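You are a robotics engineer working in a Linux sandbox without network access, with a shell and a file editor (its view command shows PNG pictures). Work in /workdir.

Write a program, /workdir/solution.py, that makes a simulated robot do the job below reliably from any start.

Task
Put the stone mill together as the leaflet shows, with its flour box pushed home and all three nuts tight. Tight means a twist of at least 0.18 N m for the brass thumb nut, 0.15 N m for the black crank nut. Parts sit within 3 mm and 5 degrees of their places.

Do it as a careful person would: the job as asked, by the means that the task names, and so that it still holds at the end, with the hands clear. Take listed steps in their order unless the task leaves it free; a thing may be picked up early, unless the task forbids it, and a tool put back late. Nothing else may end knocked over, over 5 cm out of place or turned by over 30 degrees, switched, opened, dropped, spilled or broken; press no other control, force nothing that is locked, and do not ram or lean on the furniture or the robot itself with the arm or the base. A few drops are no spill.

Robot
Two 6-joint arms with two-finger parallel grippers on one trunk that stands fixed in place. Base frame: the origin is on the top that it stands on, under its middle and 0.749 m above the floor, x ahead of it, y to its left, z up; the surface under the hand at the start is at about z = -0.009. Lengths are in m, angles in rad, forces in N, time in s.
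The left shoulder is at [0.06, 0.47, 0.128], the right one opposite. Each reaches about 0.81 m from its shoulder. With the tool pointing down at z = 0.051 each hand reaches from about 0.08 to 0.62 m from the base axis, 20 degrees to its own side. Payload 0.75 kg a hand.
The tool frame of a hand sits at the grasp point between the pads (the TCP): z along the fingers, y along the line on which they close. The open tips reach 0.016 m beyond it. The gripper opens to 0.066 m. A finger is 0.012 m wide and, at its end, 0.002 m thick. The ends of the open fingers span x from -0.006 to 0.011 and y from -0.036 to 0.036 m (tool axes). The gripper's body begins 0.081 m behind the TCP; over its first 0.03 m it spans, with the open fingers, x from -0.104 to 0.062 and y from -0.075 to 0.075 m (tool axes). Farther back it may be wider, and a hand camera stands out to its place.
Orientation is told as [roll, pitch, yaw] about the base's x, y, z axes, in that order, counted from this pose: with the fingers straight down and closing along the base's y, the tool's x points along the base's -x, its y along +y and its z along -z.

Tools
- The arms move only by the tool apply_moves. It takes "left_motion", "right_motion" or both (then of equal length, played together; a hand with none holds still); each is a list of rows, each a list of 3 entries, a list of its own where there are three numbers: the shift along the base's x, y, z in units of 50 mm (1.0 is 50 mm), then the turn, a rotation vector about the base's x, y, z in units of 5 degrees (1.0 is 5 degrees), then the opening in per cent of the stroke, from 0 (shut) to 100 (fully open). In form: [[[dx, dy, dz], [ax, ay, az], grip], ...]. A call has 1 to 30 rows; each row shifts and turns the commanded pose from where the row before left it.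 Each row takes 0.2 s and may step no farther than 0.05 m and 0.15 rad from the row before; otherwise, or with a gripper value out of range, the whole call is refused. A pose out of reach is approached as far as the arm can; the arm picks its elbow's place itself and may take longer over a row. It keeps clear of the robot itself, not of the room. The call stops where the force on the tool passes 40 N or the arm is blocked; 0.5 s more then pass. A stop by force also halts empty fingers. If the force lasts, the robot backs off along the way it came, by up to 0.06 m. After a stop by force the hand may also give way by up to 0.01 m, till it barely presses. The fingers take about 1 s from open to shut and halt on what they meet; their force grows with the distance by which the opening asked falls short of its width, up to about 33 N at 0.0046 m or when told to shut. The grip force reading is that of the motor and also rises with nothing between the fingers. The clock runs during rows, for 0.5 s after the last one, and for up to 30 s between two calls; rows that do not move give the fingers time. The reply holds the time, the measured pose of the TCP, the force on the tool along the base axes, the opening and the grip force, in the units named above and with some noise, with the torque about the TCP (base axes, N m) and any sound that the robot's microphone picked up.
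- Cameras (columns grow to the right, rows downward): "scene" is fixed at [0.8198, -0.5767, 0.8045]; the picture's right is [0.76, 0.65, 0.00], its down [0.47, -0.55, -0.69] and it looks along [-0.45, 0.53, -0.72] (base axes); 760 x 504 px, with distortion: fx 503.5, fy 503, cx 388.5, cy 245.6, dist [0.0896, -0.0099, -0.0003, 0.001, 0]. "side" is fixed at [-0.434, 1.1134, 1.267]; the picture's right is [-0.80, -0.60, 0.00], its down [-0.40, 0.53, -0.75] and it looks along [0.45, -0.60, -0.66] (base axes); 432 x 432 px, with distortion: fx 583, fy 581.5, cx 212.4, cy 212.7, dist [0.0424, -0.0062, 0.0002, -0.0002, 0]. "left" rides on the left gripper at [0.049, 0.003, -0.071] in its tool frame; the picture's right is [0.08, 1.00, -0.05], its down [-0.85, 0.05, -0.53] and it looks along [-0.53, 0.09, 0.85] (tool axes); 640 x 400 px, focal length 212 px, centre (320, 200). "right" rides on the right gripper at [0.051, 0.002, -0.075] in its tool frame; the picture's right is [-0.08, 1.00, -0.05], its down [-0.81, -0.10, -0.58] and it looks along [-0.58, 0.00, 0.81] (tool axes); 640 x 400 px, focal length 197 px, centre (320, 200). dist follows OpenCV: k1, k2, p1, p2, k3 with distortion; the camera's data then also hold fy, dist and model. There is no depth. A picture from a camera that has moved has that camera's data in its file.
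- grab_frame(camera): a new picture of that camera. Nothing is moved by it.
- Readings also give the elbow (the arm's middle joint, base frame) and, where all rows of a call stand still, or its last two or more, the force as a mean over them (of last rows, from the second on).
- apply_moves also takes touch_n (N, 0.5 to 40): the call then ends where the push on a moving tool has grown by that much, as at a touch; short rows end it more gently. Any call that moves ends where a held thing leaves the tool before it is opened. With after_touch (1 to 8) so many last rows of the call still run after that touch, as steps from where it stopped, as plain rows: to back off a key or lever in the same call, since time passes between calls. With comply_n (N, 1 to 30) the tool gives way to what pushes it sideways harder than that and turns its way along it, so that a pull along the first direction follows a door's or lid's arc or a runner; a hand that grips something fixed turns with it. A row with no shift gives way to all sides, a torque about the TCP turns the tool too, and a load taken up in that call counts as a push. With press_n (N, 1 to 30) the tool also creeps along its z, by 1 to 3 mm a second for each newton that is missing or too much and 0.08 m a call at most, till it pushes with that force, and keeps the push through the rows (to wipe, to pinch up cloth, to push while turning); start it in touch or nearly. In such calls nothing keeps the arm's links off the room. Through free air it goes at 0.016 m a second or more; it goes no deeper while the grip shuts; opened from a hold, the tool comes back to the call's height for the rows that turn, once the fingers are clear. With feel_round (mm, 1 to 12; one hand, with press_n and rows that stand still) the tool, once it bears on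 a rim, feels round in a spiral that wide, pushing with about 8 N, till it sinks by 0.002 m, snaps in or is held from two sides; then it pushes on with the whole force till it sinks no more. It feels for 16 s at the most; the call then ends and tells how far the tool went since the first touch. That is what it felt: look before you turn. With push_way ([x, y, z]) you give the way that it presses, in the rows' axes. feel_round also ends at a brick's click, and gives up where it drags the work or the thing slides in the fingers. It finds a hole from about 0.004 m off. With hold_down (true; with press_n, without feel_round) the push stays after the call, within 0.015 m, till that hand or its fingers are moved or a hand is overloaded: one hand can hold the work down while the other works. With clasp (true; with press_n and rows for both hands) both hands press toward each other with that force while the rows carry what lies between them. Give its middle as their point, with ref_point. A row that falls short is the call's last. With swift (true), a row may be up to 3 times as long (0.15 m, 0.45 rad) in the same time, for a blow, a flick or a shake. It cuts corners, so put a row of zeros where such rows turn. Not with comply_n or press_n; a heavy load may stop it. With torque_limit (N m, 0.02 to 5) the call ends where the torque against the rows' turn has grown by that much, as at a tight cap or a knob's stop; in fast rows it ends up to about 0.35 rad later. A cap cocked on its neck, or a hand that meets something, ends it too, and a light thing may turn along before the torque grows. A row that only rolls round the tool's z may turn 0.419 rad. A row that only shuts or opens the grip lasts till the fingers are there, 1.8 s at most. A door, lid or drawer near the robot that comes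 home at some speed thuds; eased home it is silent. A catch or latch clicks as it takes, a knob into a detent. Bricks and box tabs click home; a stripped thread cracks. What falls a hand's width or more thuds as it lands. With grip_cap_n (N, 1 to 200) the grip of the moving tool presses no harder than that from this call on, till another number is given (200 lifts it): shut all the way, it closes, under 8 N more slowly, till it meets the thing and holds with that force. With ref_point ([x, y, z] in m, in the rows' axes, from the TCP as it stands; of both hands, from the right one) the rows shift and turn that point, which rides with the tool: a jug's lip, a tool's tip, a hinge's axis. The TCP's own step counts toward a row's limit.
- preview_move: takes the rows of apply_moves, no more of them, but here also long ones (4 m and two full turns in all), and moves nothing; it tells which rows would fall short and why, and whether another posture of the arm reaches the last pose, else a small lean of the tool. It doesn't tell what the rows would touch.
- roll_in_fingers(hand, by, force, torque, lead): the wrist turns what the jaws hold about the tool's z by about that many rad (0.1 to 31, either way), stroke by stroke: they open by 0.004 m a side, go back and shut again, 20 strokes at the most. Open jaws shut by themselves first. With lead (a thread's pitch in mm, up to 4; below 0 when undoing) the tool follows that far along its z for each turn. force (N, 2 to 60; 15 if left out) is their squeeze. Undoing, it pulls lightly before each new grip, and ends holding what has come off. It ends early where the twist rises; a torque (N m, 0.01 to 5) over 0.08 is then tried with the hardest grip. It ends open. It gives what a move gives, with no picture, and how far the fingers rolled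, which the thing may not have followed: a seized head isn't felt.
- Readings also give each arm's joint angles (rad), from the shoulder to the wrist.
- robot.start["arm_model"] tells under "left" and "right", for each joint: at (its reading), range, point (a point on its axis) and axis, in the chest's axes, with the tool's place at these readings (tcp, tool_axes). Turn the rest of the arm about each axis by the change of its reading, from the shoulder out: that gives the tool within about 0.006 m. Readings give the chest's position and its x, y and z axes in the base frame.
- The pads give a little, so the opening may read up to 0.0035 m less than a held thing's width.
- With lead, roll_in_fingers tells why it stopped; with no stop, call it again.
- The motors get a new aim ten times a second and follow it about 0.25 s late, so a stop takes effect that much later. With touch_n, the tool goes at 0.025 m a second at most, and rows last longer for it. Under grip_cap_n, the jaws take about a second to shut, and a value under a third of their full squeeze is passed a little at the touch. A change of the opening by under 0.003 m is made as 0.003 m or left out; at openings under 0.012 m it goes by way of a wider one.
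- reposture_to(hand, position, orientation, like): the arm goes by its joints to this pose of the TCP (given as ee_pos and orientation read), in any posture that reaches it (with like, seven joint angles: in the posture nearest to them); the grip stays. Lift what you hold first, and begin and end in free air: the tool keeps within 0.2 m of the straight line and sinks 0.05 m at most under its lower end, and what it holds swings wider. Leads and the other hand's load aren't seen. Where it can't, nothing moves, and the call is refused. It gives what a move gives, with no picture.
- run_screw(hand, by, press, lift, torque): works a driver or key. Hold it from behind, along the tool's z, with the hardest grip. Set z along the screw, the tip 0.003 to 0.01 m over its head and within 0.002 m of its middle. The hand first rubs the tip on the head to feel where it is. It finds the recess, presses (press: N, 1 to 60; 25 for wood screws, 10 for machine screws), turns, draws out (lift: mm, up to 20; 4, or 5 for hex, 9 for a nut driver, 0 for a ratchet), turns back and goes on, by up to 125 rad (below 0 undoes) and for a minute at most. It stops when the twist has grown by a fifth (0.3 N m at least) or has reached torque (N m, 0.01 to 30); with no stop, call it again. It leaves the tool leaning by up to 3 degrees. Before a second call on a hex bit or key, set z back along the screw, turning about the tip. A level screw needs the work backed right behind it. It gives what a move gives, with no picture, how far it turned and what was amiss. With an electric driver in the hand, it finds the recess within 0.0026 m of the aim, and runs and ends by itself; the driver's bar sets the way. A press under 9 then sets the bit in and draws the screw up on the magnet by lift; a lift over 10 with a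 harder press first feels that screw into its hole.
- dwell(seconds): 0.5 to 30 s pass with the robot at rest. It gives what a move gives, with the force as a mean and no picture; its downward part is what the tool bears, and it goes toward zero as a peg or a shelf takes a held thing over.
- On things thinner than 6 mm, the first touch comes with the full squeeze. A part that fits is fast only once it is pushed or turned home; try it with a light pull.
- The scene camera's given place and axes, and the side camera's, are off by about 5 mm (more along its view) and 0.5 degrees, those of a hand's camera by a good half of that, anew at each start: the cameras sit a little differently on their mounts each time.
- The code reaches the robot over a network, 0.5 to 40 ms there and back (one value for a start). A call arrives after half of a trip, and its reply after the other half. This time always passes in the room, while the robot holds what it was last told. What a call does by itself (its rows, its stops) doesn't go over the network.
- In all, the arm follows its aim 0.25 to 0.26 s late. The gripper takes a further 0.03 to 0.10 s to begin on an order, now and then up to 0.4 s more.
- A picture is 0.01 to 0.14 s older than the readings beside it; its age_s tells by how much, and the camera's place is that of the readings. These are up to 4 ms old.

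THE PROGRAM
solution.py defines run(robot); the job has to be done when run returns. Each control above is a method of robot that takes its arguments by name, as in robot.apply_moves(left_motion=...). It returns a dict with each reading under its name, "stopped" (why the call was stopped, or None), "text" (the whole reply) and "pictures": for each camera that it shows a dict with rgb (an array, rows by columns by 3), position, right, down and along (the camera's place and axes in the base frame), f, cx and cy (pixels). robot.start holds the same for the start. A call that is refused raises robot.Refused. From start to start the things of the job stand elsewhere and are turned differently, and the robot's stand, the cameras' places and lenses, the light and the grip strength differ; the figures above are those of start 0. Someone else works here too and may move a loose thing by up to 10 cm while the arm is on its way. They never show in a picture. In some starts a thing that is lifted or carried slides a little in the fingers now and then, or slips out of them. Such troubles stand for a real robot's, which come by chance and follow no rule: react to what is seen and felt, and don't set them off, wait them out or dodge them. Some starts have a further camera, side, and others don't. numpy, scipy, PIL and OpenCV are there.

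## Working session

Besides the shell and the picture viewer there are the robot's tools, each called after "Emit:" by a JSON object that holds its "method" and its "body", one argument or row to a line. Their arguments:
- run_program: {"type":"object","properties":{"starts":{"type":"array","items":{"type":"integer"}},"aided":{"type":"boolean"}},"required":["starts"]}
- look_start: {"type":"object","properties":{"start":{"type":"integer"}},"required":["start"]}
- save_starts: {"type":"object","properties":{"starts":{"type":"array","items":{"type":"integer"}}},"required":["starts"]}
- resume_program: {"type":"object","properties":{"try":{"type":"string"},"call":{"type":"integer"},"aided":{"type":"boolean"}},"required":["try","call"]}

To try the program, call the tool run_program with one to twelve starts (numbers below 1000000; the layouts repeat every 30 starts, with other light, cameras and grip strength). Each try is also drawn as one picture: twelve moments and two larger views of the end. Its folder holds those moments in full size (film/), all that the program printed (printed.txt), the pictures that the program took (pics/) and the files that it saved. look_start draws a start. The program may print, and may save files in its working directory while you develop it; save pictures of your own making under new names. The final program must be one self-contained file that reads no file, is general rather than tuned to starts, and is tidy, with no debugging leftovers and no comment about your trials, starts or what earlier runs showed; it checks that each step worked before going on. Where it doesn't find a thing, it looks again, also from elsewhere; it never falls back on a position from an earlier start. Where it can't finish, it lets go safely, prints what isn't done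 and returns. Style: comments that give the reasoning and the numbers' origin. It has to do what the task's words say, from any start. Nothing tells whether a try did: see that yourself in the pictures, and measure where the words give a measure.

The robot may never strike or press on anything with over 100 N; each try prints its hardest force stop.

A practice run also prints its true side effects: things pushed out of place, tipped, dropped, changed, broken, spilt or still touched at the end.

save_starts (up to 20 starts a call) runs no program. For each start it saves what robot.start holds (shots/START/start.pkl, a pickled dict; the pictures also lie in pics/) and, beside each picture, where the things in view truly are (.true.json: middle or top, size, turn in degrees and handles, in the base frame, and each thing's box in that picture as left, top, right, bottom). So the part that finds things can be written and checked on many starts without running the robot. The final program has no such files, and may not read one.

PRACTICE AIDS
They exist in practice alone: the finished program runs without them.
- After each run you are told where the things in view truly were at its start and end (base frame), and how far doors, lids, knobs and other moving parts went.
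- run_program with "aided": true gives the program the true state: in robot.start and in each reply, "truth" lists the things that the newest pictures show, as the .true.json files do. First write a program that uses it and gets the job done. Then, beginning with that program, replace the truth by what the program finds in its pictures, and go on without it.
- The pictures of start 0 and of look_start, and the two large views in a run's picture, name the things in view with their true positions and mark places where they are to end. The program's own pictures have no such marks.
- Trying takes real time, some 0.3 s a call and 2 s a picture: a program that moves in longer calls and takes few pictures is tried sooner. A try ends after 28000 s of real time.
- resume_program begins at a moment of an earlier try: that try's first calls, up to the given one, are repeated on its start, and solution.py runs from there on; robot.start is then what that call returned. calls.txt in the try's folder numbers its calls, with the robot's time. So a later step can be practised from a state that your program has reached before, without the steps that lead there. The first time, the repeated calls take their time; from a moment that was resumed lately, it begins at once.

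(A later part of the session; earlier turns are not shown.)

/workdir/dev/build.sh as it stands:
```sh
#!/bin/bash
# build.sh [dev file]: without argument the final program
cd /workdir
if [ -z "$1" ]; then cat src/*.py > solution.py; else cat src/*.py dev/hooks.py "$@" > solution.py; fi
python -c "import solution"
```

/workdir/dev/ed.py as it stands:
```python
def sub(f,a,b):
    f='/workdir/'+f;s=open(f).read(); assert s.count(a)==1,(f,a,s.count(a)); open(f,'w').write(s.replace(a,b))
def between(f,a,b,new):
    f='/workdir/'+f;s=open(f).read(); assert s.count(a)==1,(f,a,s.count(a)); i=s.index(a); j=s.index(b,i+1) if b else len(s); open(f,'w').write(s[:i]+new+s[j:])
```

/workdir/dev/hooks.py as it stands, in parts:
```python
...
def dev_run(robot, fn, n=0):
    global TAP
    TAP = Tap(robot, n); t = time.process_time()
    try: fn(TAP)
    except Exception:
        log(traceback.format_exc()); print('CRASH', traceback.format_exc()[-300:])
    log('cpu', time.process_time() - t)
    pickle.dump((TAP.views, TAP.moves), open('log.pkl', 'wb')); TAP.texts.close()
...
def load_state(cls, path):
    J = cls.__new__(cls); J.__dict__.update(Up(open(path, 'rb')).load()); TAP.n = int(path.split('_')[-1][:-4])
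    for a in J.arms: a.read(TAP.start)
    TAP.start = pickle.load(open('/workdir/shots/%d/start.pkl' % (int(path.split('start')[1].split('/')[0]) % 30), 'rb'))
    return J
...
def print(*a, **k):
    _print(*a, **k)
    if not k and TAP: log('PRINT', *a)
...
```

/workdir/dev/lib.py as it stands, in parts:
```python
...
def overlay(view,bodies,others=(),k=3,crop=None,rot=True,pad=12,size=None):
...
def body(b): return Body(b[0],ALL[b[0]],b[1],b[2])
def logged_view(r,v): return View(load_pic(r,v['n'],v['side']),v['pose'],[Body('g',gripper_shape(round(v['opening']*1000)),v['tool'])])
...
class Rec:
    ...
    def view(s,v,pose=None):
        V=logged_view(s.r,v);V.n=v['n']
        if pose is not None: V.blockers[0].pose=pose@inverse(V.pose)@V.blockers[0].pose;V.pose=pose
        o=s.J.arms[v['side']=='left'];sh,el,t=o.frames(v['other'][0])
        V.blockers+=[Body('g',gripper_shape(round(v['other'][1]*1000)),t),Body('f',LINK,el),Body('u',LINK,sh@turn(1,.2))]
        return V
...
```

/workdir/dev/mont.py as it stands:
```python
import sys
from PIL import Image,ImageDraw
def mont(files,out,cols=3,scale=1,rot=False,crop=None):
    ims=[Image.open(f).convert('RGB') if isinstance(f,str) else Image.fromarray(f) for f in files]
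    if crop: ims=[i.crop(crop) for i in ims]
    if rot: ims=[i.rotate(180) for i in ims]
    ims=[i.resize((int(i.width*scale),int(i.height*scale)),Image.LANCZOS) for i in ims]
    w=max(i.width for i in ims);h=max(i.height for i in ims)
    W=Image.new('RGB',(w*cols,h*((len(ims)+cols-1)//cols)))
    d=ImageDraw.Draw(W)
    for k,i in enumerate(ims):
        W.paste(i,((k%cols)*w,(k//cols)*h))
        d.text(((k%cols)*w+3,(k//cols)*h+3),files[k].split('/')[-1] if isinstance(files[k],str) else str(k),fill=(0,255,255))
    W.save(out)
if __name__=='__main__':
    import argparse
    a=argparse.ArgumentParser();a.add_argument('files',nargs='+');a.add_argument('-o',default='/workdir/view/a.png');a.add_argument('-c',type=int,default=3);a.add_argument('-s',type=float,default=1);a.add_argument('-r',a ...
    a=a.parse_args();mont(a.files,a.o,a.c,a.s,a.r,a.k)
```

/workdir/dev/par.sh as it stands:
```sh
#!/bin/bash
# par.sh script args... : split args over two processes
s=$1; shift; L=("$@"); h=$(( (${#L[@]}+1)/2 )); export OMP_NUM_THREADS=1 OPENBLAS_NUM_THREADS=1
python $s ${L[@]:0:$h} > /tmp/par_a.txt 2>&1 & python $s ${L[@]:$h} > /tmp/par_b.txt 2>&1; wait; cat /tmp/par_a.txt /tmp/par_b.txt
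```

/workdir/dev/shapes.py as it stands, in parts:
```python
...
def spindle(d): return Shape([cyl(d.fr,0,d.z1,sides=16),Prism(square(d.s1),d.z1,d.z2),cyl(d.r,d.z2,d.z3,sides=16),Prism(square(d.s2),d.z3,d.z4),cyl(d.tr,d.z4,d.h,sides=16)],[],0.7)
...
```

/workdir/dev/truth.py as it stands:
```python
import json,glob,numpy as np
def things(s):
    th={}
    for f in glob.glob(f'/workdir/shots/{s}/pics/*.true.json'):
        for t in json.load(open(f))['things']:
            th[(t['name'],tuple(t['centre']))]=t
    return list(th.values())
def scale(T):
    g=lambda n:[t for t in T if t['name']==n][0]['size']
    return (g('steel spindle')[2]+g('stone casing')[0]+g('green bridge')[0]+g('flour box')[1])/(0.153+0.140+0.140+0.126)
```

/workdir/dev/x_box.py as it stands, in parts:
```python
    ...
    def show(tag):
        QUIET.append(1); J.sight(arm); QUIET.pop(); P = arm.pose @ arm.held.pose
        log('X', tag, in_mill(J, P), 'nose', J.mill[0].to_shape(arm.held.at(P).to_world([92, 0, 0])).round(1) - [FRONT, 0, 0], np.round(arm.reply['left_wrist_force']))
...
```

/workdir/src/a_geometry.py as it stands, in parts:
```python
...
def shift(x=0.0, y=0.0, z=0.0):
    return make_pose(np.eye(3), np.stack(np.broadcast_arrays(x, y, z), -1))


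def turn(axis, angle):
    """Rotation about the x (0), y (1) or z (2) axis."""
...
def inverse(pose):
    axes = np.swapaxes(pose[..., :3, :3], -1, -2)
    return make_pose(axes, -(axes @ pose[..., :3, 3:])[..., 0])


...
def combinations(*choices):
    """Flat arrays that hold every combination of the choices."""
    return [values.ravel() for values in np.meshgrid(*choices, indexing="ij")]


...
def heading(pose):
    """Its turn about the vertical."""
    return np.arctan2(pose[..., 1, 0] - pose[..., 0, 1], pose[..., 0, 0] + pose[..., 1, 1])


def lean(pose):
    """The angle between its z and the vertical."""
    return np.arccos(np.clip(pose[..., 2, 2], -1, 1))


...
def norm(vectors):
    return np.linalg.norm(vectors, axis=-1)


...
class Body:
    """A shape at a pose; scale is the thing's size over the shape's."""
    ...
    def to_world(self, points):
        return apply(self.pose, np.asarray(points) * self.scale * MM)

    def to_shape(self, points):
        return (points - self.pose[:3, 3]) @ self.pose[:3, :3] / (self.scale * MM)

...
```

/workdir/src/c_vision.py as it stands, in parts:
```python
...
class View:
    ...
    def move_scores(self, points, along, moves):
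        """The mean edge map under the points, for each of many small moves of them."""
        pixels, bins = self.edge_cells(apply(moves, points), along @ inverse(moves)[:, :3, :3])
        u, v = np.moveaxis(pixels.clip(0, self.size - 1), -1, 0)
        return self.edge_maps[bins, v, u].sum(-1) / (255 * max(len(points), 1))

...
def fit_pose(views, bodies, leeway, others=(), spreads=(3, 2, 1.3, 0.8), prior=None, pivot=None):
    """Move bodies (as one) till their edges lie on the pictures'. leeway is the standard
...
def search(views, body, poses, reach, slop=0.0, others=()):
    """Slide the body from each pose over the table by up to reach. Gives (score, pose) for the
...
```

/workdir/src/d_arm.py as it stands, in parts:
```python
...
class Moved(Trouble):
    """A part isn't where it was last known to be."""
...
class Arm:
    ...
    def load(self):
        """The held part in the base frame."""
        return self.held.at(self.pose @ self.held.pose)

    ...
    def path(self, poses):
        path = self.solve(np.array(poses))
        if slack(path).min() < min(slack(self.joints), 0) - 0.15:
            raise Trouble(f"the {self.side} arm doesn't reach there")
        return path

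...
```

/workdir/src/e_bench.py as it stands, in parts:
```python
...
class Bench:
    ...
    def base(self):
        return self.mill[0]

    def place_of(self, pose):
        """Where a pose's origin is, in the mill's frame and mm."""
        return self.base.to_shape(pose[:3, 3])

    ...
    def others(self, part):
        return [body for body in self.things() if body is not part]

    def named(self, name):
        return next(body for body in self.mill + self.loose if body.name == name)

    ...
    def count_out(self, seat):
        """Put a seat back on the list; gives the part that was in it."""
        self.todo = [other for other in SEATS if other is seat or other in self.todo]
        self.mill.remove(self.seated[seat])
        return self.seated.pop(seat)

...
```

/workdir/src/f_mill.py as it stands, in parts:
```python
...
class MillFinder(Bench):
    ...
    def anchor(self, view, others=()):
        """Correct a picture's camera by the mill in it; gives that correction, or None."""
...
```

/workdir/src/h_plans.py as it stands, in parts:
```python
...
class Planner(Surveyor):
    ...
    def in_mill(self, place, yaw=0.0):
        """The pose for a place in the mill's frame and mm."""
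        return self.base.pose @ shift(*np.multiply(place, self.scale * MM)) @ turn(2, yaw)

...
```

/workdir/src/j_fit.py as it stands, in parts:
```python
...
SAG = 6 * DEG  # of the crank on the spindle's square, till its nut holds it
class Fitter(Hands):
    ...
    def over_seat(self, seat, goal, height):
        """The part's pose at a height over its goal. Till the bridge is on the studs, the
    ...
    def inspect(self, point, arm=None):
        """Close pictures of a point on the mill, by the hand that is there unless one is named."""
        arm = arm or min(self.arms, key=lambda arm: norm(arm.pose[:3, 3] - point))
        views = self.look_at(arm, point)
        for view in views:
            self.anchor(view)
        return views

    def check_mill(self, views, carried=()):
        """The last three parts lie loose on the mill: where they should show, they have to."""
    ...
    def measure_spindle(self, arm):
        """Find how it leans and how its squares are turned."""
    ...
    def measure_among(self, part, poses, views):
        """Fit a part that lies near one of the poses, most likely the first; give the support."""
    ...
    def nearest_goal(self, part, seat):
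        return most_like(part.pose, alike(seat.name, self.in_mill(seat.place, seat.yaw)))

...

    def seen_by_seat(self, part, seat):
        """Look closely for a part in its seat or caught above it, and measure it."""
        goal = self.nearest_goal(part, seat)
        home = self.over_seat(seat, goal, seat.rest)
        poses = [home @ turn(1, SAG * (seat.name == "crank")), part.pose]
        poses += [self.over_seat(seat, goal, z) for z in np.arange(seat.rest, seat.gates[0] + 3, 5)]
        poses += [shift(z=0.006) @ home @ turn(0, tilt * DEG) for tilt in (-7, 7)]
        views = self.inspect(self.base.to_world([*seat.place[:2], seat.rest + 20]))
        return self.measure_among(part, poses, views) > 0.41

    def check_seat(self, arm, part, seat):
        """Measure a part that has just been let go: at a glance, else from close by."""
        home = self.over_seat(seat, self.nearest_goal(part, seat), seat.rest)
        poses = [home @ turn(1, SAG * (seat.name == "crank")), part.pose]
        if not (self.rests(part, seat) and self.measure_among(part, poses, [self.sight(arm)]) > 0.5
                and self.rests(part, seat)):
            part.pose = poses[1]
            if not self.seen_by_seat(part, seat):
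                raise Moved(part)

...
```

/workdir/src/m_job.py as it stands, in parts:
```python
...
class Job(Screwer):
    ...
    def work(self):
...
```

```bash
cd /workdir && python - <<'EOF'
import sys; sys.path.insert(0,'dev')
from ed import *
between('src/j_fit.py','''    def seen_by_seat(''','''    def check_seat(''','''    def cocked(self, part, pose, views):
        """The tilt of up to 24 degrees from a pose, with some shift, that suits the pictures."""
        tilts, sides = np.arange(-24, 25, 3) * DEG, [-0.002, 0, 0.002]
        x, y, roll, pitch, yaw = combinations(sides, sides, tilts, tilts, tilts[7:10])
        poses = pose @ shift(x, y) @ turn(2, yaw) @ turn(0, roll) @ turn(1, pitch)
        edges = [view.edges(part.at(pose), self.others(part), gap=5) for view in views]
        scores = [sum(view.move_scores(*seen, few) for view, seen in zip(views, edges))
                  for few in np.array_split(poses @ inverse(pose), 20)]
        return poses[np.hstack(scores).argmax()]

    def seen_by_seat(self, part, seat):
        """Look closely for a part in its seat or caught above it, and measure it. The more poses
        are tried, the more clearly one of them has to show."""
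        goal = self.nearest_goal(part, seat)
        way = [self.over_seat(seat, goal, z) for z in np.arange(seat.rest, seat.gates[0] + 3, 5)]
        poses = [way[0] @ turn(1, SAG * (seat.name == "crank")), part.pose, *way]
        poses += [shift(z=0.006) @ way[0] @ turn(0, tilt * DEG) for tilt in (-7, 7)]
        views = self.inspect(self.base.to_world([*seat.place[:2], seat.rest + 20]))
        if self.measure_among(part, poses, views) > 0.41:
            return True
        return self.measure_among(part, [self.cocked(part, p, views) for p in way], views) > 0.5

''')
EOF
cat > dev/cockreplay.py <<'EOF'
from lib import *
import re
ims=[]
for f in sorted(glob.glob('runs/0[23]*/out.log')):
    r=f[:-8];V=None
    if int(r[5:8])<27: continue
    for l in open(f):
        m=re.search(r'\[(\d+) .*SEEN ([a-z ]+) 2 (\S+) \[(.*?)\] (.*)',l)
        if m and float(m[3])<=0.41:
            try: V=V or pickle.load(open(r+'/log.pkl','rb'))[0]
            except Exception: break
            n=int(m[1]);vs=[v for v in V if v['n']<=n][-2:];nx=vs[-1]
            if n-nx['n']>2: continue
            J=Job.__new__(Job);J.mill=[body(b) for b in nx['mill']];J.loose=[];J.fixtures=[];J.seated={};J.scale=nx['scale']
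            try: W=[logged_view(r,v) for v in vs]
            except Exception as e: print(r,'nopics');break
            for x in W: J.anchor(x)
            J.inspect=lambda *a:W
            p=np.array(m[4].split(),float)
            seat=min((s for s in SEATS if s.name==m[2]),key=lambda s:abs(s.place[1]-p[1]))
            part=Body(m[2],SHAPES[m[2]],J.in_mill(p[:3],p[5]*DEG),J.scale)
            S=[];o=J.measure_among;J.measure_among=lambda *a:(S.append(o(*a)),S[-1])[1]
            t=time.time();ok=J.seen_by_seat(part,seat)
            print(r[5:],n,m[2],ok,np.array(S),J.base.to_shape(part.middle).round(),'lean %.0f'%(lean(part.pose)/DEG),m[5][:90],'%.1fs'%(time.time()-t),flush=True)
            if ok: ims+=[overlay(x,[part],J.others(part),crop='auto',size=300) for x in W]
mont(ims,'view/a.png',6)
EOF
python dev/cockreplay.py
```

```text
Traceback (most recent call last):
  File "/workdir/dev/cockreplay.py", line 23, in <module>
    t=time.time();ok=J.seen_by_seat(part,seat)
                     ~~~~~~~~~~~~~~^^^^^^^^^^^
  File "/workdir/src/j_fit.py", line 182, in seen_by_seat
    way = [self.over_seat(seat, goal, z) for z in np.arange(seat.rest, seat.gates[0] + 3, 5)]
                                                                       ~~~~~~~~~~^^^
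IndexError: list index out of range
```

```bash
cd /workdir && sed -i "s/if m and float(m\[3\])<=0.41:/if m and float(m[3])<=0.41 and m[2]!='box':/" dev/cockreplay.py && python dev/cockreplay.py
```

```text
029_start199 890 thumb nut False [0.23 0.26] [ -7.  57. 180.] lean 27 [([-8.0, 32.7, 163.3], 126, 180), ([0.7, -55.4, 163.3], 137, 0)] 0.6s
029_start199 896 thumb nut False [0.25 0.26] [ -5.  57. 178.] lean 29 [([-8.0, 32.7, 163.3], 126, 180), ([0.7, -55.4, 163.3], 137, 0)] 0.6s
030_start219 749 thumb nut False [0.1 0.1] [ -1. -53. 177.] lean 33 [] 0.6s
030_start219 755 thumb nut False [0.1  0.11] [  0. -56. 178.] lean 24 [] 0.6s
030_start221 517 spindle False [0.29 0.34] [ -2.   8. 130.] lean 7 [([-1.9, 10.7, 82.9], 103, 90)] 3.5s
030_start221 550 spindle False [0.23 0.2 ] [ 31.  25. 120.] lean 32 [([-1.9, 10.7, 82.9], 103, 90)] 4.4s
030_start222 1085 thumb nut False [0.14 0.18] [ -4.  61. 179.] lean 27 [([-5.9, -53.7, 164.0], -88, 0)] 0.7s
030_start222 1091 thumb nut False [0.2  0.19] [ -2.  61. 178.] lean 23 [([-5.9, -53.7, 164.0], -88, 0)] 0.7s
030_start224 977 thumb nut False [0.24 0.22] [  2. -53. 180.] lean 8 [([1.4, -39.2, 159.7], 164, 90)] 0.7s
030_start224 983 thumb nut False [0.21 0.27] [  1. -49. 180.] lean 34 [([1.4, -39.2, 159.7], 164, 90)] 0.7s
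031_start259 1047 pillar True [0.42] [ -0.  52. 184.] lean 1 [([1.4, -55.6, 110.4], -72, 0)] 1.1s
031_start259 1070 pillar False [0.37 0.38] [  1.  49. 177.] lean 5 [([1.4, -55.6, 110.4], -72, 0)] 5.1s
031_start259 1095 pillar False [0.15 0.3 ] [  0.  49. 128.] lean 29 [([1.4, -55.6, 110.4], -72, 0)] 5.1s
031_start259 1231 thumb nut False [0.17 0.19] [ -6. -58. 178.] lean 27 [([106.9, -11.4, 0.4], 169, 180)] 0.6s
031_start259 1237 thumb nut False [0.14 0.17] [ -6. -58. 179.] lean 28 [([106.9, -11.4, 0.4], 169, 180)] 0.5s
031_start259 1485 thumb nut False [0.16 0.2 ] [  2.  56. 175.] lean 26 [([1.4, -55.6, 164.4], 129, 0)] 0.6s
031_start259 1491 thumb nut False [0.15 0.21] [  4.  56. 180.] lean 32 [([1.4, -55.6, 164.4], 129, 0)] 0.6s
032_start288 500 spindle False [0.29 0.33] [-25.   1. 125.] lean 21 [([-111.5, 45.9, -0.7], 0, 62)] 4.5s
032_start288 533 spindle False [0.29 0.25] [  1.  28. 124.] lean 25 [([-111.5, 45.9, -0.7], 0, 62)] 3.1s
033_start323 690 bridge False [0.26 0.22] [  5.   5. 155.] lean 29 [([80.1, 10.5, 0.0], 82, 180)] 8.8s
033_start323 696 bridge False [0.25 0.43] [  1.   0. 200.] lean 26 [([80.1, 10.5, 0.0], 82, 180)] 7.4s
033_start325 633 pillar False [0.28 0.34] [  0.  48. 127.] lean 30 [([-4.4, -55.5, 110.7], 100, 0)] 3.0s
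033_start325 1236 crank True [0.31 0.59] [ 10. -43. 213.] lean 22 [([6.5, -43.1, 172.2], -85, 22)] 2.3s
033_start325 1243 crank True [0.3  0.63] [ 11. -43. 212.] lean 22 [([6.5, -43.1, 172.2], -85, 22)] 2.7s
033_start327 1165 crank False [0.17 0.27] [  0. -50. 197.] lean 20 [] 3.5s
033_start327 1341 crank False [0.12 0.31] [  9. -38. 227.] lean 28 [] 3.1s
033_start327 1347 crank False [0.14 0.15] [-12. -40. 202.] lean 22 [] 4.3s
```

```bash
cd /workdir && cat > dev/millreplay.py <<'EOF'
from lib import *
import re
for f in sorted(glob.glob('runs/03[23]*/out.log')):
    r=f[:-8];V=None;step=None
    for l in open(f):
        m=re.search(r'===== (.*)',l)
        if m: step=m[1]
        m=re.search(r'\[(\d+) .*SPINDLE',l)
        if m and step=='bridge':
            V=V or pickle.load(open(r+'/log.pkl','rb'))[0]
            n=int(m[1]);vs=[v for v in V if v['n']<=n][-2:];nx=[v for v in V if v['n']>n][0]
            J=Job.__new__(Job);J.mill=[body(b) for b in nx['mill']];J.loose=[];J.fixtures=[];J.seated={};J.scale=nx['scale']
            W=[logged_view(r,v) for v in vs]
            for x in W: J.anchor(x)
            part=J.named('hopper');o=[]
            for lee,sp in(([0.001,0.001,0.002,0.03,0.03,0.05],(4,2.5,1.5,.8)),):
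                fit=fit_pose(W,[part],lee,J.others(part),sp);o.append('%.2f n%d lean %.1f z %.1f'%(fit.support,fit.count,lean(fit.pose)/DEG,J.place_of(fit.pose)[2]))
            print(r[5:],n,*o,[t['tilt'] for t in vs[-1]['truth'] if 'hopper' in t['name']],flush=True)
EOF
python dev/millreplay.py
```

```text
032_start270 700 0.84 n1001 lean 0.2 z 103.0 [0]
032_start274 594 0.68 n1096 lean 0.4 z 103.1 [0]
032_start274 672 0.67 n1168 lean 0.4 z 103.1 [0]
032_start276 611 0.81 n953 lean 0.5 z 103.1 [0]
032_start277 660 0.78 n855 lean 0.2 z 103.4 [0]
032_start281 693 0.83 n1040 lean 0.1 z 103.2 [0]
032_start282 812 0.84 n935 lean 0.4 z 103.0 [0]
032_start284 644 0.67 n1137 lean 0.4 z 104.0 [0]
032_start284 687 0.81 n938 lean 0.3 z 103.9 [0]
032_start285 595 0.84 n1084 lean 0.3 z 103.1 [0]
032_start288 972 0.85 n1020 lean 0.7 z 103.4 [0]
032_start289 637 0.85 n933 lean 0.5 z 103.7 [0]
032_start290 660 0.80 n1041 lean 0.1 z 102.9 [0]
032_start291 594 0.73 n1041 lean 0.8 z 103.9 [0]
033_start301 626 0.77 n1039 lean 0.9 z 103.8 [0]
033_start302 683 0.76 n1038 lean 0.6 z 103.9 [0]
033_start303 645 0.78 n1051 lean 0.4 z 103.8 [0]
033_start303 687 0.69 n1008 lean 0.2 z 103.8 [0]
033_start303 724 0.70 n1008 lean 0.2 z 103.7 [0]
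033_start317 696 0.77 n1020 lean 0.4 z 103.4 [0]
033_start322 757 0.73 n946 lean 0.5 z 104.1 [0]
033_start323 641 0.77 n811 lean 0.3 z 103.2 [0]
033_start323 725 0.57 n765 lean 11.7 z 107.2 [13]
033_start323 763 0.65 n785 lean 12.2 z 107.3 [13]
033_start323 801 0.58 n798 lean 12.1 z 107.2 [13]
033_start324 589 0.79 n1135 lean 0.0 z 103.2 [0]
033_start325 699 0.83 n967 lean 0.2 z 102.4 [0]
033_start325 781 0.64 n998 lean 0.4 z 102.2 [0]
033_start326 609 0.79 n803 lean 0.3 z 103.2 [0]
033_start327 701 0.84 n1032 lean 0.5 z 102.6 [0]
033_start328 649 0.81 n1001 lean 0.1 z 103.2 [0]
033_start329 662 0.73 n909 lean 0.3 z 103.6 [0]
```

```bash
cd /workdir && python - <<'EOF'
import sys; sys.path.insert(0,'dev')
from ed import *
between('src/j_fit.py','''    def check_mill(''','''    def measure_spindle(''','''    def check_mill(self, views, carried=()):
        """The last two parts and the hopper lie loose on the mill, where a hand or a falling part
        may upset them. Where they should show, they have to, and level."""
        for seat, part in self.seated.items():
            exposed = seat in list(self.seated)[-2:] or seat.name == "hopper"
            if exposed and seat.gates and not seat.screwed:
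                fit = fit_pose(views, [part], [0.001, 0.001, 0.002, 0.03, 0.03, 0.05],
                               [*carried, *self.others(part)], (4, 2.5, 1.5, 0.8))
                askew = seat.name == "hopper" and lean(fit.pose) > 4.5 * DEG
                if fit.count > 40 and (fit.support < 0.25 or askew):
                    raise Moved(self.count_out(seat), "has left its seat")

''')
EOF
cat > dev/millreplay2.py <<'EOF'
from lib import *
import re
for f in sorted(glob.glob('runs/%s*/out.log'%sys.argv[1])):
    r=f[:-8];V=pickle.load(open(r+'/log.pkl','rb'))[0];was=False;o=[]
    for v in V:
        h=v['held'][v['side']]
        over=h is not None and any(b[0]=='hopper' for b in v['mill']) and norm((v['tool']@h[1])[:2,3]-v['mill'][0][1][:2,3])<.07
        if over and not was:
            J=Job.__new__(Job);J.mill=[body(b) for b in v['mill']];J.loose=[];J.fixtures=[];J.seated={};J.scale=v['scale']
            W=logged_view(r,v);L=body(h);c=J.anchor(W,[L.at(v['tool']@L.pose)]);c=np.eye(4) if c is None else c
            part=J.named('hopper');fit=fit_pose([W],[part],[0.001,0.001,0.002,0.03,0.03,0.05],[L.at(c@v['tool']@L.pose),*J.others(part)],(4,2.5,1.5,.8))
            o.append('%s %.2f/%d/%.1f'%(h[0][:2],fit.support,fit.count,lean(fit.pose)/DEG))
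        was=over
    print(r[5:],*o,flush=True)
EOF
python dev/millreplay2.py 032 > /tmp/a.txt & python dev/millreplay2.py 033 > /tmp/b.txt; wait; cat /tmp/a.txt /tmp/b.txt
```

```text
032_start270 pi 0.70/95/0.3 pi 0.62/470/0.5 br 0.00/0/0.6 th 0.69/45/1.3 th 0.65/144/0.5 cr 0.47/64/0.2 cr 0.68/323/0.5
032_start274 pi 0.69/56/0.9 pi 0.59/573/0.4 br 0.55/164/0.3 br 0.60/175/0.5 th 0.76/59/0.6 th 0.64/150/0.6 cr 0.60/99/0.6 cr 0.53/169/0.2
032_start276 pi 0.71/194/0.6 pi 0.76/263/0.7 br 0.47/104/0.7 th 0.78/62/0.7 th 0.79/448/0.1 cr 0.74/98/0.3 cr 0.51/114/0.4
032_start277 pi 0.67/65/0.7 pi 0.64/204/0.7 br 0.67/318/0.4 th 0.72/383/0.2 th 0.63/83/0.2 cr 0.62/242/0.3 cr 0.55/119/0.6
032_start281 pi 0.80/184/0.6 pi 0.79/578/0.7 br 0.86/209/0.4 th 0.76/398/0.4 th 0.76/163/0.6 cr 0.70/115/0.3 cr 0.84/315/0.0
032_start282 pi 0.77/48/1.0 pi 0.64/544/0.3 br 0.55/117/0.7 th 0.73/329/0.2 th 0.67/159/0.5 cr 0.00/0/0.6 cr 0.67/295/0.8
032_start284 pi 0.58/235/0.5 pi 0.66/564/0.9 br 0.48/9/0.5 th 0.75/170/0.1 th 0.67/426/0.7 cr 0.70/121/0.4 cr 0.47/121/0.6
032_start285 pi 0.84/250/0.1 pi 0.75/485/0.4 br 0.63/161/0.4 th 0.77/375/0.1 th 0.80/43/0.3 cr 0.72/244/0.3 cr 0.74/276/0.3
032_start288 pi 0.71/362/0.3 pi 0.76/522/0.2 br 0.73/145/0.6 th 0.80/37/1.0 th 0.79/125/0.5 cr 0.53/32/0.8 cr 0.73/48/0.6
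032_start289 pi 0.81/121/0.4 pi 0.78/343/0.2 br 0.87/10/0.9 th 0.77/407/0.2 th 0.79/435/0.5 cr 0.79/140/0.9 cr 0.65/62/0.8
032_start290 pi 0.83/166/0.2 pi 0.71/334/0.3 br 0.69/174/0.4 th 0.83/348/0.3 th 0.73/122/0.2 cr 0.74/306/0.3 cr 0.74/253/0.4
032_start291 pi 0.73/109/0.5 pi 0.73/487/0.4 br 0.49/40/1.0 th 0.67/189/0.5 th 0.78/234/0.5 cr 0.71/148/0.7 cr 0.60/119/1.0
033_start301 pi 0.72/492/0.3 pi 0.75/346/0.6 br 0.62/153/1.0 th 0.66/114/0.7 th 0.75/91/1.1 cr 0.61/255/0.9 cr 0.58/144/1.4
033_start302 pi 0.71/295/0.3 pi 0.74/371/0.5 br 0.65/187/0.7 th 0.75/373/0.7 th 0.81/225/0.1 cr 0.70/126/1.0 cr 0.71/346/0.5
033_start303 pi 0.65/449/0.1 pi 0.72/436/0.4 br 0.15/32/0.4 th 0.65/398/0.9 th 0.75/424/0.3 cr 0.53/200/0.8 cr 0.70/278/0.8
033_start317 pi 0.72/503/0.1 pi 0.73/201/0.5 br 0.57/39/0.6 th 0.72/75/0.8 th 0.75/393/0.5 cr 0.00/0/0.5 cr 0.70/252/0.7
033_start322 pi 0.67/357/0.3 pi 0.79/449/0.8 br 0.64/158/0.3 th 0.63/175/0.2 th 0.77/62/1.1 cr 0.67/312/0.3 cr 0.64/205/0.3
033_start323 pi 0.61/407/0.4 pi 0.70/202/0.6 br 0.71/165/0.3 br 0.40/372/4.9 th 0.48/165/1.7 th 0.44/78/0.9 cr 0.63/136/0.1 cr 0.54/148/0.1
033_start324 pi 0.78/554/0.1 pi 0.66/388/0.3 br 0.72/121/0.2 th 0.77/394/0.1 th 0.68/42/0.1 cr 0.71/267/0.2 cr 0.70/163/0.2
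033_start325 pi 0.56/510/0.6 pi 0.67/140/0.8 br 0.44/28/0.6 br 0.55/6/0.3 br 0.72/264/0.8 th 0.77/342/0.3 th 0.60/130/0.5 cr 0.67/351/0.4
033_start326 pi 0.63/121/0.5 pi 0.65/539/0.2 br 0.71/213/0.2 th 0.75/291/0.2 th 0.74/299/0.2 cr 0.31/12/0.3 cr 0.63/337/0.3
033_start327 pi 0.73/81/0.3 pi 0.75/511/0.6 br 0.74/58/0.4 th 0.74/389/0.3 th 0.79/420/0.5 cr 0.63/124/0.0 cr 0.70/173/1.0 cr 0.00/0/0.5 cr 0.76/87/0.3
033_start328 pi 0.73/175/0.2 pi 0.69/525/0.6 br 0.72/238/1.2 th 0.81/112/0.5 th 0.73/427/0.3 cr 0.59/56/0.3 cr 0.73/47/0.5
033_start329 pi 0.61/540/0.4 pi 0.72/176/0.7 br 0.65/168/0.7 th 0.70/366/0.2 th 0.73/119/0.6 cr 0.63/372/0.2 cr 0.60/324/0.9
```

```bash
cd /workdir && cat dev/x_job.py; ls dev/x_*; cat dev/x_res*.py 2>/dev/null | head -40; head -3 runs/033_start325/calls.txt; grep -n "^ *1236\b" runs/033_start325/calls.txt; awk 'length>100' src/*.py; (time dev/par.sh dev/dry.py 5 8) 2>&1 | tail -12
```

```text
LIMIT = 9000
def run(robot): dev_run(robot, lambda tap: Job(tap).work())
dev/x_body.py
dev/x_box.py
dev/x_bush.py
dev/x_drop.py
dev/x_job.py
dev/x_noise.py
dev/x_one.py
dev/x_survey.py
dev/x_topple.py
dev/x_two.py
dev/x_views.py
1 3.0 s apply_moves
2 3.7 s reposture_to
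3 3.7 s grab_frame
1236:1236 2452.7 s grab_frame
            spindle.pose = self.in_mill((0, 0, FOOT), heading(inverse(self.base.pose) @ spindle.pose))
5 62s sim 1716 [hopL2.4/-6 !2s spiR5.5/50 runR6.1/50 casL5.2/-10 <l a105 t20> [thuNR3.9/10 <l a285 t0> <l a120 t20> craR4.6/40 cager0>-90 <l a113 t20>
8 80s sim 1680 [craNL3.4/0 !2s !6s busR5.5/0 !none8s !3s runR4.6/40 !8s <r a300 t0> <l a300 t0> <r a300 t0> cager0>-90 <l a105 t30>

real	1m22.268s
user	2m22.288s
sys	0m2.509s
```

```bash
cd /workdir && python - <<'EOF'
import sys; sys.path.insert(0,'dev')
from ed import *
sub('src/j_fit.py','''            spindle.pose = self.in_mill((0, 0, FOOT), heading(inverse(self.base.pose) @ spindle.pose))
''','''            spindle.pose = shift(*self.base.to_world([0, 0, FOOT])) @ turn(2, heading(spindle.pose))
''')
sub('src/j_fit.py','> 4.5 * DEG','> 4 * DEG')
EOF
awk 'length>100' src/*.py
cat > dev/x_resume.py <<'EOF'
LIMIT = 4000
CASES = [('033_start325', 1236, None), ('033_start323', 690, 'thumb nut')]
def run(robot):
    def when(r, n): return float([l for l in open('/workdir/runs/%s/calls.txt' % r) if l.startswith('%d ' % n)][0].split()[1])
    r, n, end = min(CASES, key=lambda c: abs(when(*c[:2]) - robot.start['t']))
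    def go(tap):
        J = load_state(Job, '/workdir/runs/%s/state_%d.pkl' % (r, n))
        J.todo = list(itertools.takewhile(lambda s: s.name != end, J.todo)); J.work()
    dev_run(robot, go)
EOF
dev/build.sh dev/x_resume.py
```

```text
(no output)
```

Emit:
{"method": "resume_program", "body": {
  "try": "033_start323",
  "call": 690,
  "aided": true
}}

```text
start 323: the program ran to its end; ended at 1766 s after 178 calls; force stops 0; side effects: none; picture: runs/034_start323/film.png
truly, at the start (base frame, m): flour box middle [0.299, 0.474, 0.013], turned -147.0 degrees; brass bush middle [0.485, -0.07, 0.005], turned -165.0 degrees; grey bed stone middle [0.304, -0.132, 0.002], turned 144.0 degrees; steel spindle middle [0.388, -0.096, 0.069], turned -28.0 degrees; beige runner stone middle [0.25, 0.306, 0.003], turned 151.0 degrees; stone casing middle [0.143, -0.043, 0.015], turned 73.0 degrees; wooden hopper middle [0.004, -0.201, 0.015], turned -51.0 degrees; black pillar middle [0.175, 0.05, 0.015], turned -20.0 degrees; black pillar middle [0.154, 0.129, 0.015], turned -45.0 degrees; green bridge middle [0.451, 0.086, -0.001], turned 50.0 degrees; orange crank middle [0.496, -0.328, 0.019], turned 84.0 degrees; brass thumb nut middle [0.157, -0.301, 0.001], turned 98.0 degrees; brass thumb nut middle [0.567, -0.165, 0.001], turned 40.0 degrees; black crank nut middle [0.254, -0.04, 0.003], turned 136.0 degrees; spindle block middle [0.388, -0.097, 0.006], turned -60.0 degrees; leaflet middle [0.56, 0.401, 0.122], turned -78.0 degrees
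truly, at the end (base frame, m): flour box middle [0.307, 0.05, 0.022], turned -88.0 degrees; brass bush middle [0.326, 0.052, 0.058], turned 34.0 degrees; grey bed stone middle [0.327, 0.051, 0.065], turned 92.0 degrees; steel spindle middle [0.326, 0.052, 0.12], turned 3.0 degrees; beige runner stone middle [0.326, 0.052, 0.082], turned 3.0 degrees; stone casing middle [0.326, 0.052, 0.079], turned 92.0 degrees; wooden hopper middle [0.326, 0.051, 0.114], turned -126.0 degrees; black pillar middle [0.328, -0.002, 0.121], turned -97.0 degrees; black pillar middle [0.324, 0.105, 0.121], turned -27.0 degrees; green bridge middle [0.326, 0.051, 0.147], turned 92.0 degrees; orange crank middle [0.496, -0.328, 0.019], turned 84.0 degrees; brass thumb nut middle [0.157, -0.301, 0.001], turned 98.0 degrees; brass thumb nut middle [0.567, -0.165, 0.001], turned 40.0 degrees; black crank nut middle [0.254, -0.04, 0.003], turned 136.0 degrees; leaflet middle [0.56, 0.401, 0.122], turned -78.0 degrees
At the bridge: the hopper has left its seat.
At the bridge: the bridge had to be dragged into reach.
The mill is put together.
```

```bash
cd /workdir; grep -v "settle\|anchor\|    to \|  spot\|  hold" runs/034_start323/out.log | cut -c1-180
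```

```text
[690 1411s] STATE before bridge cpu 3 ['109964']
[690 1411s] ===== bridge
[696 1420s]  SEEN bridge 2 0.19 [   1.4    0.5  151.7   -2.1   -5.1 -178. ] [([80.1, 10.5, 0.0], 82, 180)]
[696 1420s]  SEEN bridge 2 0.30 [  -4.1    4.6  198.9   -0.8  -25.2 -177.8] [([80.1, 10.5, 0.0], 82, 180)]
[718 1472s] TRACKED bridge [322.65  52.42   0.  ] bridge [401.    64.    -1.21] [([0.403, 0.064, -0.001], 84.0, 180, [-0.006, 0.004])]
[725 1492s]  SPINDLE [ 0.1  0.6 56.5  0.3 -1.3 91.2] [([-0.4, 0.2, 57.1], 2, 1)]
[725 1492s] PRINT At the bridge: the hopper has left its seat.
[725 1492s] STATE before hopper cpu 30 ['242268']
[725 1492s] ===== hopper
[733 1515s]  SEEN hopper 2 0.43 [ -4.4  -2.7 105.   -8.   -5.  -91.3] [([-2.5, -0.7, 95.6], -128, 13)]
[733 1515s] REACH hopper left cost 3.1 tilt -21 w 4 [322.25  48.05  95.05] -> [326.35  50.82  92.18]
[750 1544s]  EASE hopper True 3 [  0.1  -0.5 102.9  -0.5  -0.1 -90.1] [([-0.4, 0.2, 102.9], -128, 0)]
[753 1549s]  SEEN hopper 1 0.76 [  0.3  -0.4 102.9  -0.3   0.1 -88.9] [([-0.4, 0.2, 102.9], -128, 0)]
[753 1549s] STATE before bridge cpu 48 ['242268']
[753 1549s] ===== bridge
[762 1566s]  SPINDLE [ 0.1  0.5 56.5  0.4 -1.2 89.5] [([-0.4, 0.2, 57.1], 2, 1)]
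[762 1566s] REACH bridge left cost 0.9 tilt 25 w 0 [401.    64.    -6.02] -> [436.   124.62  -6.02]
[781 1612s] PRINT At the bridge: the bridge had to be dragged into reach.
[781 1612s] STATE before bridge cpu 69 ['253020']
[781 1612s] ===== bridge
[797 1633s] TRACKED bridge [436.   124.62  -0.  ] bridge [422.   123.    -1.21] [([0.403, 0.064, -0.001], 84.0, 180, [-0.006, 0.004])]
[804 1652s]  SPINDLE [ 0.1  0.5 56.7  0.5 -1.1 91.2] [([-0.4, 0.2, 57.1], 2, 1)]
[804 1652s] REACH bridge left cost 3.6 tilt 20 w 27 [422.   123.    -6.02] -> [326.35  50.82 141.76]
[861 1755s]  EASE bridge True 35 [  0.    0.3 155.    1.2   0.2 179.9] [([-0.4, 0.2, 153.7], 90, 179)]
[864 1758s]  SEEN bridge 1 0.77 [  0.2   0.1 154.5   2.7   0.7 179.9] [([-0.4, 0.2, 153.7], 90, 180)]
[864 1758s] PRINT The mill is put together.
[868 1766s] cpu 104.625031695
```

Emit:
{"method": "resume_program", "body": {
  "try": "033_start325",
  "call": 1236,
  "aided": true
}}

```text
start 325: the program ran to its end; ended at 2891 s after 223 calls; force stops 2, the hardest at 59 N; side effects: none; picture: runs/035_start325/film.png
truly, at the start (base frame, m): flour box middle [0.331, 0.46, 0.018], turned -22.0 degrees; brass bush middle [0.19, 0.085, 0.011], turned 179.0 degrees; grey bed stone middle [0.495, 0.092, 0.007], turned 169.0 degrees; steel spindle middle [0.382, -0.15, 0.073], turned -106.0 degrees; beige runner stone middle [0.412, 0.285, 0.008], turned -26.0 degrees; stone casing middle [0.062, 0.278, 0.02], turned 98.0 degrees; wooden hopper middle [0.145, -0.209, 0.02], turned -124.0 degrees; black pillar middle [0.226, 0.087, 0.02], turned -99.0 degrees; black pillar middle [0.202, 0.262, 0.02], turned -45.0 degrees; green bridge middle [0.557, -0.088, 0.004], turned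 52.0 degrees; orange crank middle [0.428, -0.201, 0.024], turned -164.0 degrees; brass thumb nut middle [0.296, -0.218, 0.007], turned -162.0 degrees; brass thumb nut middle [0.323, -0.313, 0.007], turned 114.0 degrees; black crank nut middle [0.227, 0.203, 0.008], turned -60.0 degrees; spindle block middle [0.383, -0.15, 0.012], turned -75.0 degrees
truly, at the end (base frame, m): flour box middle [0.312, 0.095, 0.027], turned -89.0 degrees; brass bush middle [0.33, 0.096, 0.062], turned -28.0 degrees; grey bed stone middle [0.331, 0.096, 0.069], turned -89.0 degrees; steel spindle middle [0.33, 0.096, 0.123], turned -96.0 degrees; beige runner stone middle [0.33, 0.096, 0.086], turned 0.0 degrees; stone casing middle [0.331, 0.096, 0.083], turned -89.0 degrees; wooden hopper middle [0.33, 0.096, 0.117], turned -91.0 degrees; black pillar middle [0.331, 0.043, 0.124], turned 102.0 degrees; black pillar middle [0.329, 0.149, 0.124], turned 108.0 degrees; green bridge middle [0.33, 0.096, 0.149], turned 91.0 degrees; orange crank middle [0.331, 0.058, 0.199], turned -89.0 degrees; brass thumb nut middle [0.329, 0.148, 0.161], turned -117.0 degrees; brass thumb nut middle [0.332, 0.043, 0.161], turned 124.0 degrees; black crank nut middle [0.33, 0.095, 0.195], turned -13.0 degrees; leaflet middle [0.617, 0.368, 0.125], turned -88.0 degrees
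The mill is put together.
```

```bash
cd /workdir; grep -v "settle\|anchor\|    to \|  spot\|  hold" runs/035_start325/out.log | cut -c1-200; grep -v "settle\|  spot" runs/034_start323/out.log | awk -F'[][ ]' '$2>=820 && $2<=862' | cut -c1-150
```

```text
[1236 2453s] STATE before crank cpu 4 ['110188']
[1236 2453s] ===== crank
[1243 2463s]  SEEN crank 2 0.30 [ -0.9  -1.1 187.   -6.9   8.2 -81.1] [([6.5, -43.1, 172.2], -85, 22)]
[1243 2463s]  SEEN crank 2 0.61 [  0.    0.3 199.3 -14.   16.7 -82.4] [([6.5, -43.1, 172.2], -85, 22)]
[1243 2463s] REACH crank left cost 2.6 tilt 30 w 21 [333.75  95.65 186.53] -> [333.73  95.41 173.5 ]
[1268 2512s]  EASE crank True 10 [ -0.1   0.1 185.5   0.1   0.  -84.8] [([-0.8, -38.6, 187.1], -85, 0)]
[1271 2516s]  SEEN crank 1 0.71 [  0.9  -0.4 186.9  -0.2   5.5 -86.6] [([-0.8, -40.7, 179.7], -87, 5)]
[1271 2516s] STATE before crank nut cpu 24 ['209984']
[1271 2516s] ===== crank nut
[1271 2516s] REACH crank nut left cost 2.4 tilt -10 w 24 [230.   202.    -1.34] -> [333.73  95.41 184.81]
[1295 2559s]  EASE crank nut True 4 [  0.2  -0.1 203.6   0.4   0.1  30.1] [([-3.9, 0.7, 205.1], -33, 1)]
[1298 2562s]  SEEN crank nut 1 0.61 [  0.3  -0.3 204.8   2.9  -0.1  30. ] [([-4.0, -0.3, 206.2], -33, 0)]
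[1307 2583s] CRANK 4.127374947116742 [([-0.8, -40.7, 179.7], -86, 5)]
[1311 2589s] CAGE right 60 [([-0.8, -40.7, 179.7], -86, 5)]
[1311 2589s] SCREW crank nut left arc 255.0 tilt 10 [  0.2  -0.  204.8   0.    0.    0. ]
[1401 2796s]  PULL [-0.02 -0.06  0.   -0.05 -0.03 -0.   -0.01] [([-5.0, 0.8, 199.8], -106, 1)] [([-1.8, -38.6, 183.9], -87, 2)]
[1422 2832s]  PULL [0.11 0.06 0.16 0.14 0.25 0.29 0.4 ] [([-2.8, 1.8, 198.8], -14, 1)] [([-2.9, -37.5, 187.1], -91, 1)]
[1424 2834s]  SCREWED 7.249999999999998
[1438 2856s]  SEEN crank nut 2 0.60 [  1.1  -1.7 196.1   0.8   1.4  -0.6] [([-2.9, -0.4, 198.8], -12, 1)]
[1445 2869s] CRANK 2.358574796165306 [([-1.9, -39.7, 186.0], -88, 1)]
[1449 2875s] CAGE right 60 [([-4.0, -39.6, 186.0], -90, 0)]
[1455 2882s] CRANK -0.33328116692412646 [([-4.0, -39.6, 186.0], -91, 0)]
[1455 2882s] PRINT The mill is put together.
[1459 2891s] cpu 37.523283379
[823 1684s]   anchor [ 0.7 -0.7 -0.8  0.1  0.1 -0. ]
[823 1684s]   hold sup 0.80 n 343 [-0.   0.1 -0.7  0.1  1.  -0.1] w 26.4
[825 1686s]   anchor [-0.4  0.1 -0.   0.1 -0.1 -0. ]
[825 1686s]   hold sup 0.80 n 341 [-0.  -0.  -0.1  0.2  0.2  0. ] w 26.4
[827 1691s]     to [  1.4 205.4] err [-1.3  0.5 -1.4  0.2  0.  -0. ] F [-7.  8. -4.] 
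[828 1691s]   anchor [ 0.6 -0.6  0.2 -0.1  0.  -0. ]
[828 1691s]   hold sup 0.79 n 342 [-0.  -0.  -0.   0.1  0.   0. ] w 26.4
[829 1695s]     to [  1.4 200.2] err [-1.1  0.5 -1.3  0.3  0.1  0.1] F [ 2. -3.  5.] 
[830 1695s]   anchor [-0.3  0.6 -0.   0.1  0.1 -0. ]
[830 1695s]   hold sup 0.78 n 342 [-0.1 -0.  -0.1  0.1  0.3 -0. ] w 26.4
[831 1699s]     to [  1.3 194.9] err [-2.1 -1.1  2.1 -0.4  0.1 -0. ] F [ 0. -2.  7.] 
[832 1699s]   anchor [ 0.2 -0.  -0.3  0.1  0.1  0. ]
[832 1699s]   hold sup 0.79 n 340 [-0.1 -0.  -0.1  0.2  0.2  0.1] w 26.4
[833 1704s]     to [  1.3 192.9] err [-0.4 -0.1  3.5 -0.2 -0.4 -0.2] F [-10.  11.  -2.] 
[834 1704s]   anchor [-0.5 -0.4  0.1 -0.1 -0.  -0. ]
[834 1704s]   hold sup 0.80 n 340 [ 0.  -0.   0.   0.2 -0.   0.1] w 26.4
[835 1705s]     to [  0.9 200.7] err [-1.1 -0.7  1.8 -0.1 -0.2 -0.1] F [-12.  12.  -7.] 
[836 1705s]   anchor [ 0.6  0.3 -0.6  0.1  0.1  0.1]
[836 1705s]   hold sup 0.79 n 341 [ 0.  -0.  -0.   0.1  0.   0. ] w 26.4
[837 1710s]     to [  0.9 197.7] err [-1.7  0.5 -2.1  0.3  0.  -0.1] F [ 2. -4.  5.] 
[838 1710s]   anchor [-0.3 -0.1  0.5  0.  -0.1 -0.1]
[838 1710s]   hold sup 0.77 n 343 [ 0.1  0.   0.1 -0.2 -0.1 -0.1] w 26.4
[839 1714s]     to [  0.8 191.8] err [ 0.   0.1 -0.3  0.  -0.   0.1] F [-1.  2.  0.] 
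[840 1714s]   anchor [-0.1 -0.2 -0.3  0.  -0.  -0. ]
[840 1714s]   hold sup 0.76 n 340 [-0.  0.  0. -0. -0. -0.] w 26.4
[841 1718s]     to [  0.8 186.7] err [-1.3  0.3 -2.3  0.3  0.2 -0.2] F [ 5. -7.  4.] 
[842 1718s]   anchor [ 0.2  0.2  0.9  0.  -0.1  0. ]
[842 1718s]   hold sup 0.78 n 333 [ 0.2  0.   0.3 -0.1 -0.6  0. ] w 26.4
[843 1722s]     to [  0.7 180.8] err [-1.4  1.4 -2.   0.2 -0.  -0.1] F [ 11. -15.   4.] 
[844 1722s]   anchor [-0.1  0.  -0.   0.   0.1 -0. ]
[844 1722s]   hold sup 0.77 n 333 [ 0.1 -0.   0.   0.  -0.1  0. ] w 26.4
[845 1726s]     to [ -0.4 174.4] err [-2.   1.9  0.3  0.2  0.4 -0.1] F [ 0. -1. -5.] 
[846 1726s]   anchor [-0.3  0.  -0.4  0.1 -0.2 -0.2]
[846 1726s]   hold sup 0.75 n 331 [-0.6 -0.1 -0.7  0.1  1.5 -0.2] w 26.4
[847 1730s]     to [ -0.4 170.4] err [-1.   0.1  2.3 -0.3 -0.2 -0. ] F [-8.  9. -3.] 
[848 1730s]   anchor [ 0.3 -0.1  0.3 -0.   0.  -0.1]
[848 1730s]   hold sup 0.76 n 314 [ 0.2  0.   0.2 -0.1 -0.4  0. ] w 26.4
[849 1734s]     to [ -0.4 168.7] err [-0.1 -0.1  0.2 -0.1 -0.   0. ] F [ 1. -3.  6.] 
[850 1734s]   anchor [-0.2  0.1 -0.3 -0.1  0.1 -0. ]
[850 1734s]   hold sup 0.76 n 298 [-0.3 -0.1 -0.2  0.2 -2.2 -0.3] w 26.4
[851 1739s]     to [ -0.4 164.3] err [-0.7 -0.1  2.8 -0.5 -0.1  0.1] F [ 12. -17.   3.] 
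[852 1739s]   anchor [ 0.4  0.1  0.1 -0.  -0.   0.1]
[852 1739s]   hold sup 0.77 n 306 [-0.8 -0.  -0.6 -0.2 -2.8 -0.5] w 26.4
[853 1741s]     to [ -0.4 171.6] err [-0.1  0.8 -1.9  0.3  0.2  0.4] F [ 12. -15.   2.] 
[854 1741s]   anchor [-0.4  0.1  0.1  0.  -0.1  0. ]
[854 1741s]   hold sup 0.78 n 321 [ 0.3  0.1  0.3 -0.6 -1.  -0.2] w 26.4
[855 1745s]     to [ -0.4 165.3] err [ 0.2  0.4  0.7 -0.1 -0.1 -0. ] F [ 12. -14.   2.] 
[856 1745s]   anchor [ 0.2  0.1  0.1 -0.1  0.   0. ]
[856 1745s]   hold sup 0.76 n 311 [-0.4  0.  -0.2 -0.2 -1.4 -0.1] w 26.4
[857 1748s]     to [ -0.4 156.5] err [ 0.4  1.1  0.2 -0.2 -0.1  0.2] F [ 13. -14.   0.] 
[858 1751s]     to [ -0.  152.4] err [-0.1  0.6  2.4 -0.3 -0.1  0. ] F [-3.  4.  1.] 
[859 1751s]   anchor [-0.2 -0.2  0.2  0.1  0.   0.2]
[859 1751s]   hold sup 0.77 n 274 [ 0.1 -0.  -0.  -0.1  0.6  0.1] w 26.4
[860 1755s]     to [ -0.  150.9] err [ 0.1  0.3  3.8 -0.4 -0.1 -0.1] F [-7.  8. -2.] 
[861 1755s]   anchor [-0.1  0.   0.1 -0.2 -0.   0. ]
[861 1755s]   hold sup 0.76 n 275 [ 0.1 -0.   0.   0.   0.6  0.1] w 26.4
[861 1755s]  EASE bridge True 35 [  0.    0.3 155.    1.2   0.2 179.9] [([-0.4, 0.2, 153.7], 90, 179)]
```

```bash
cd /workdir && cp -r src backup/src_batchG && dev/build.sh dev/x_job.py && df -h . | tail -1 && du -sh runs
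```

```text
/dev/vda        252G  9.1G   73G  12% /
7.4G	runs
```

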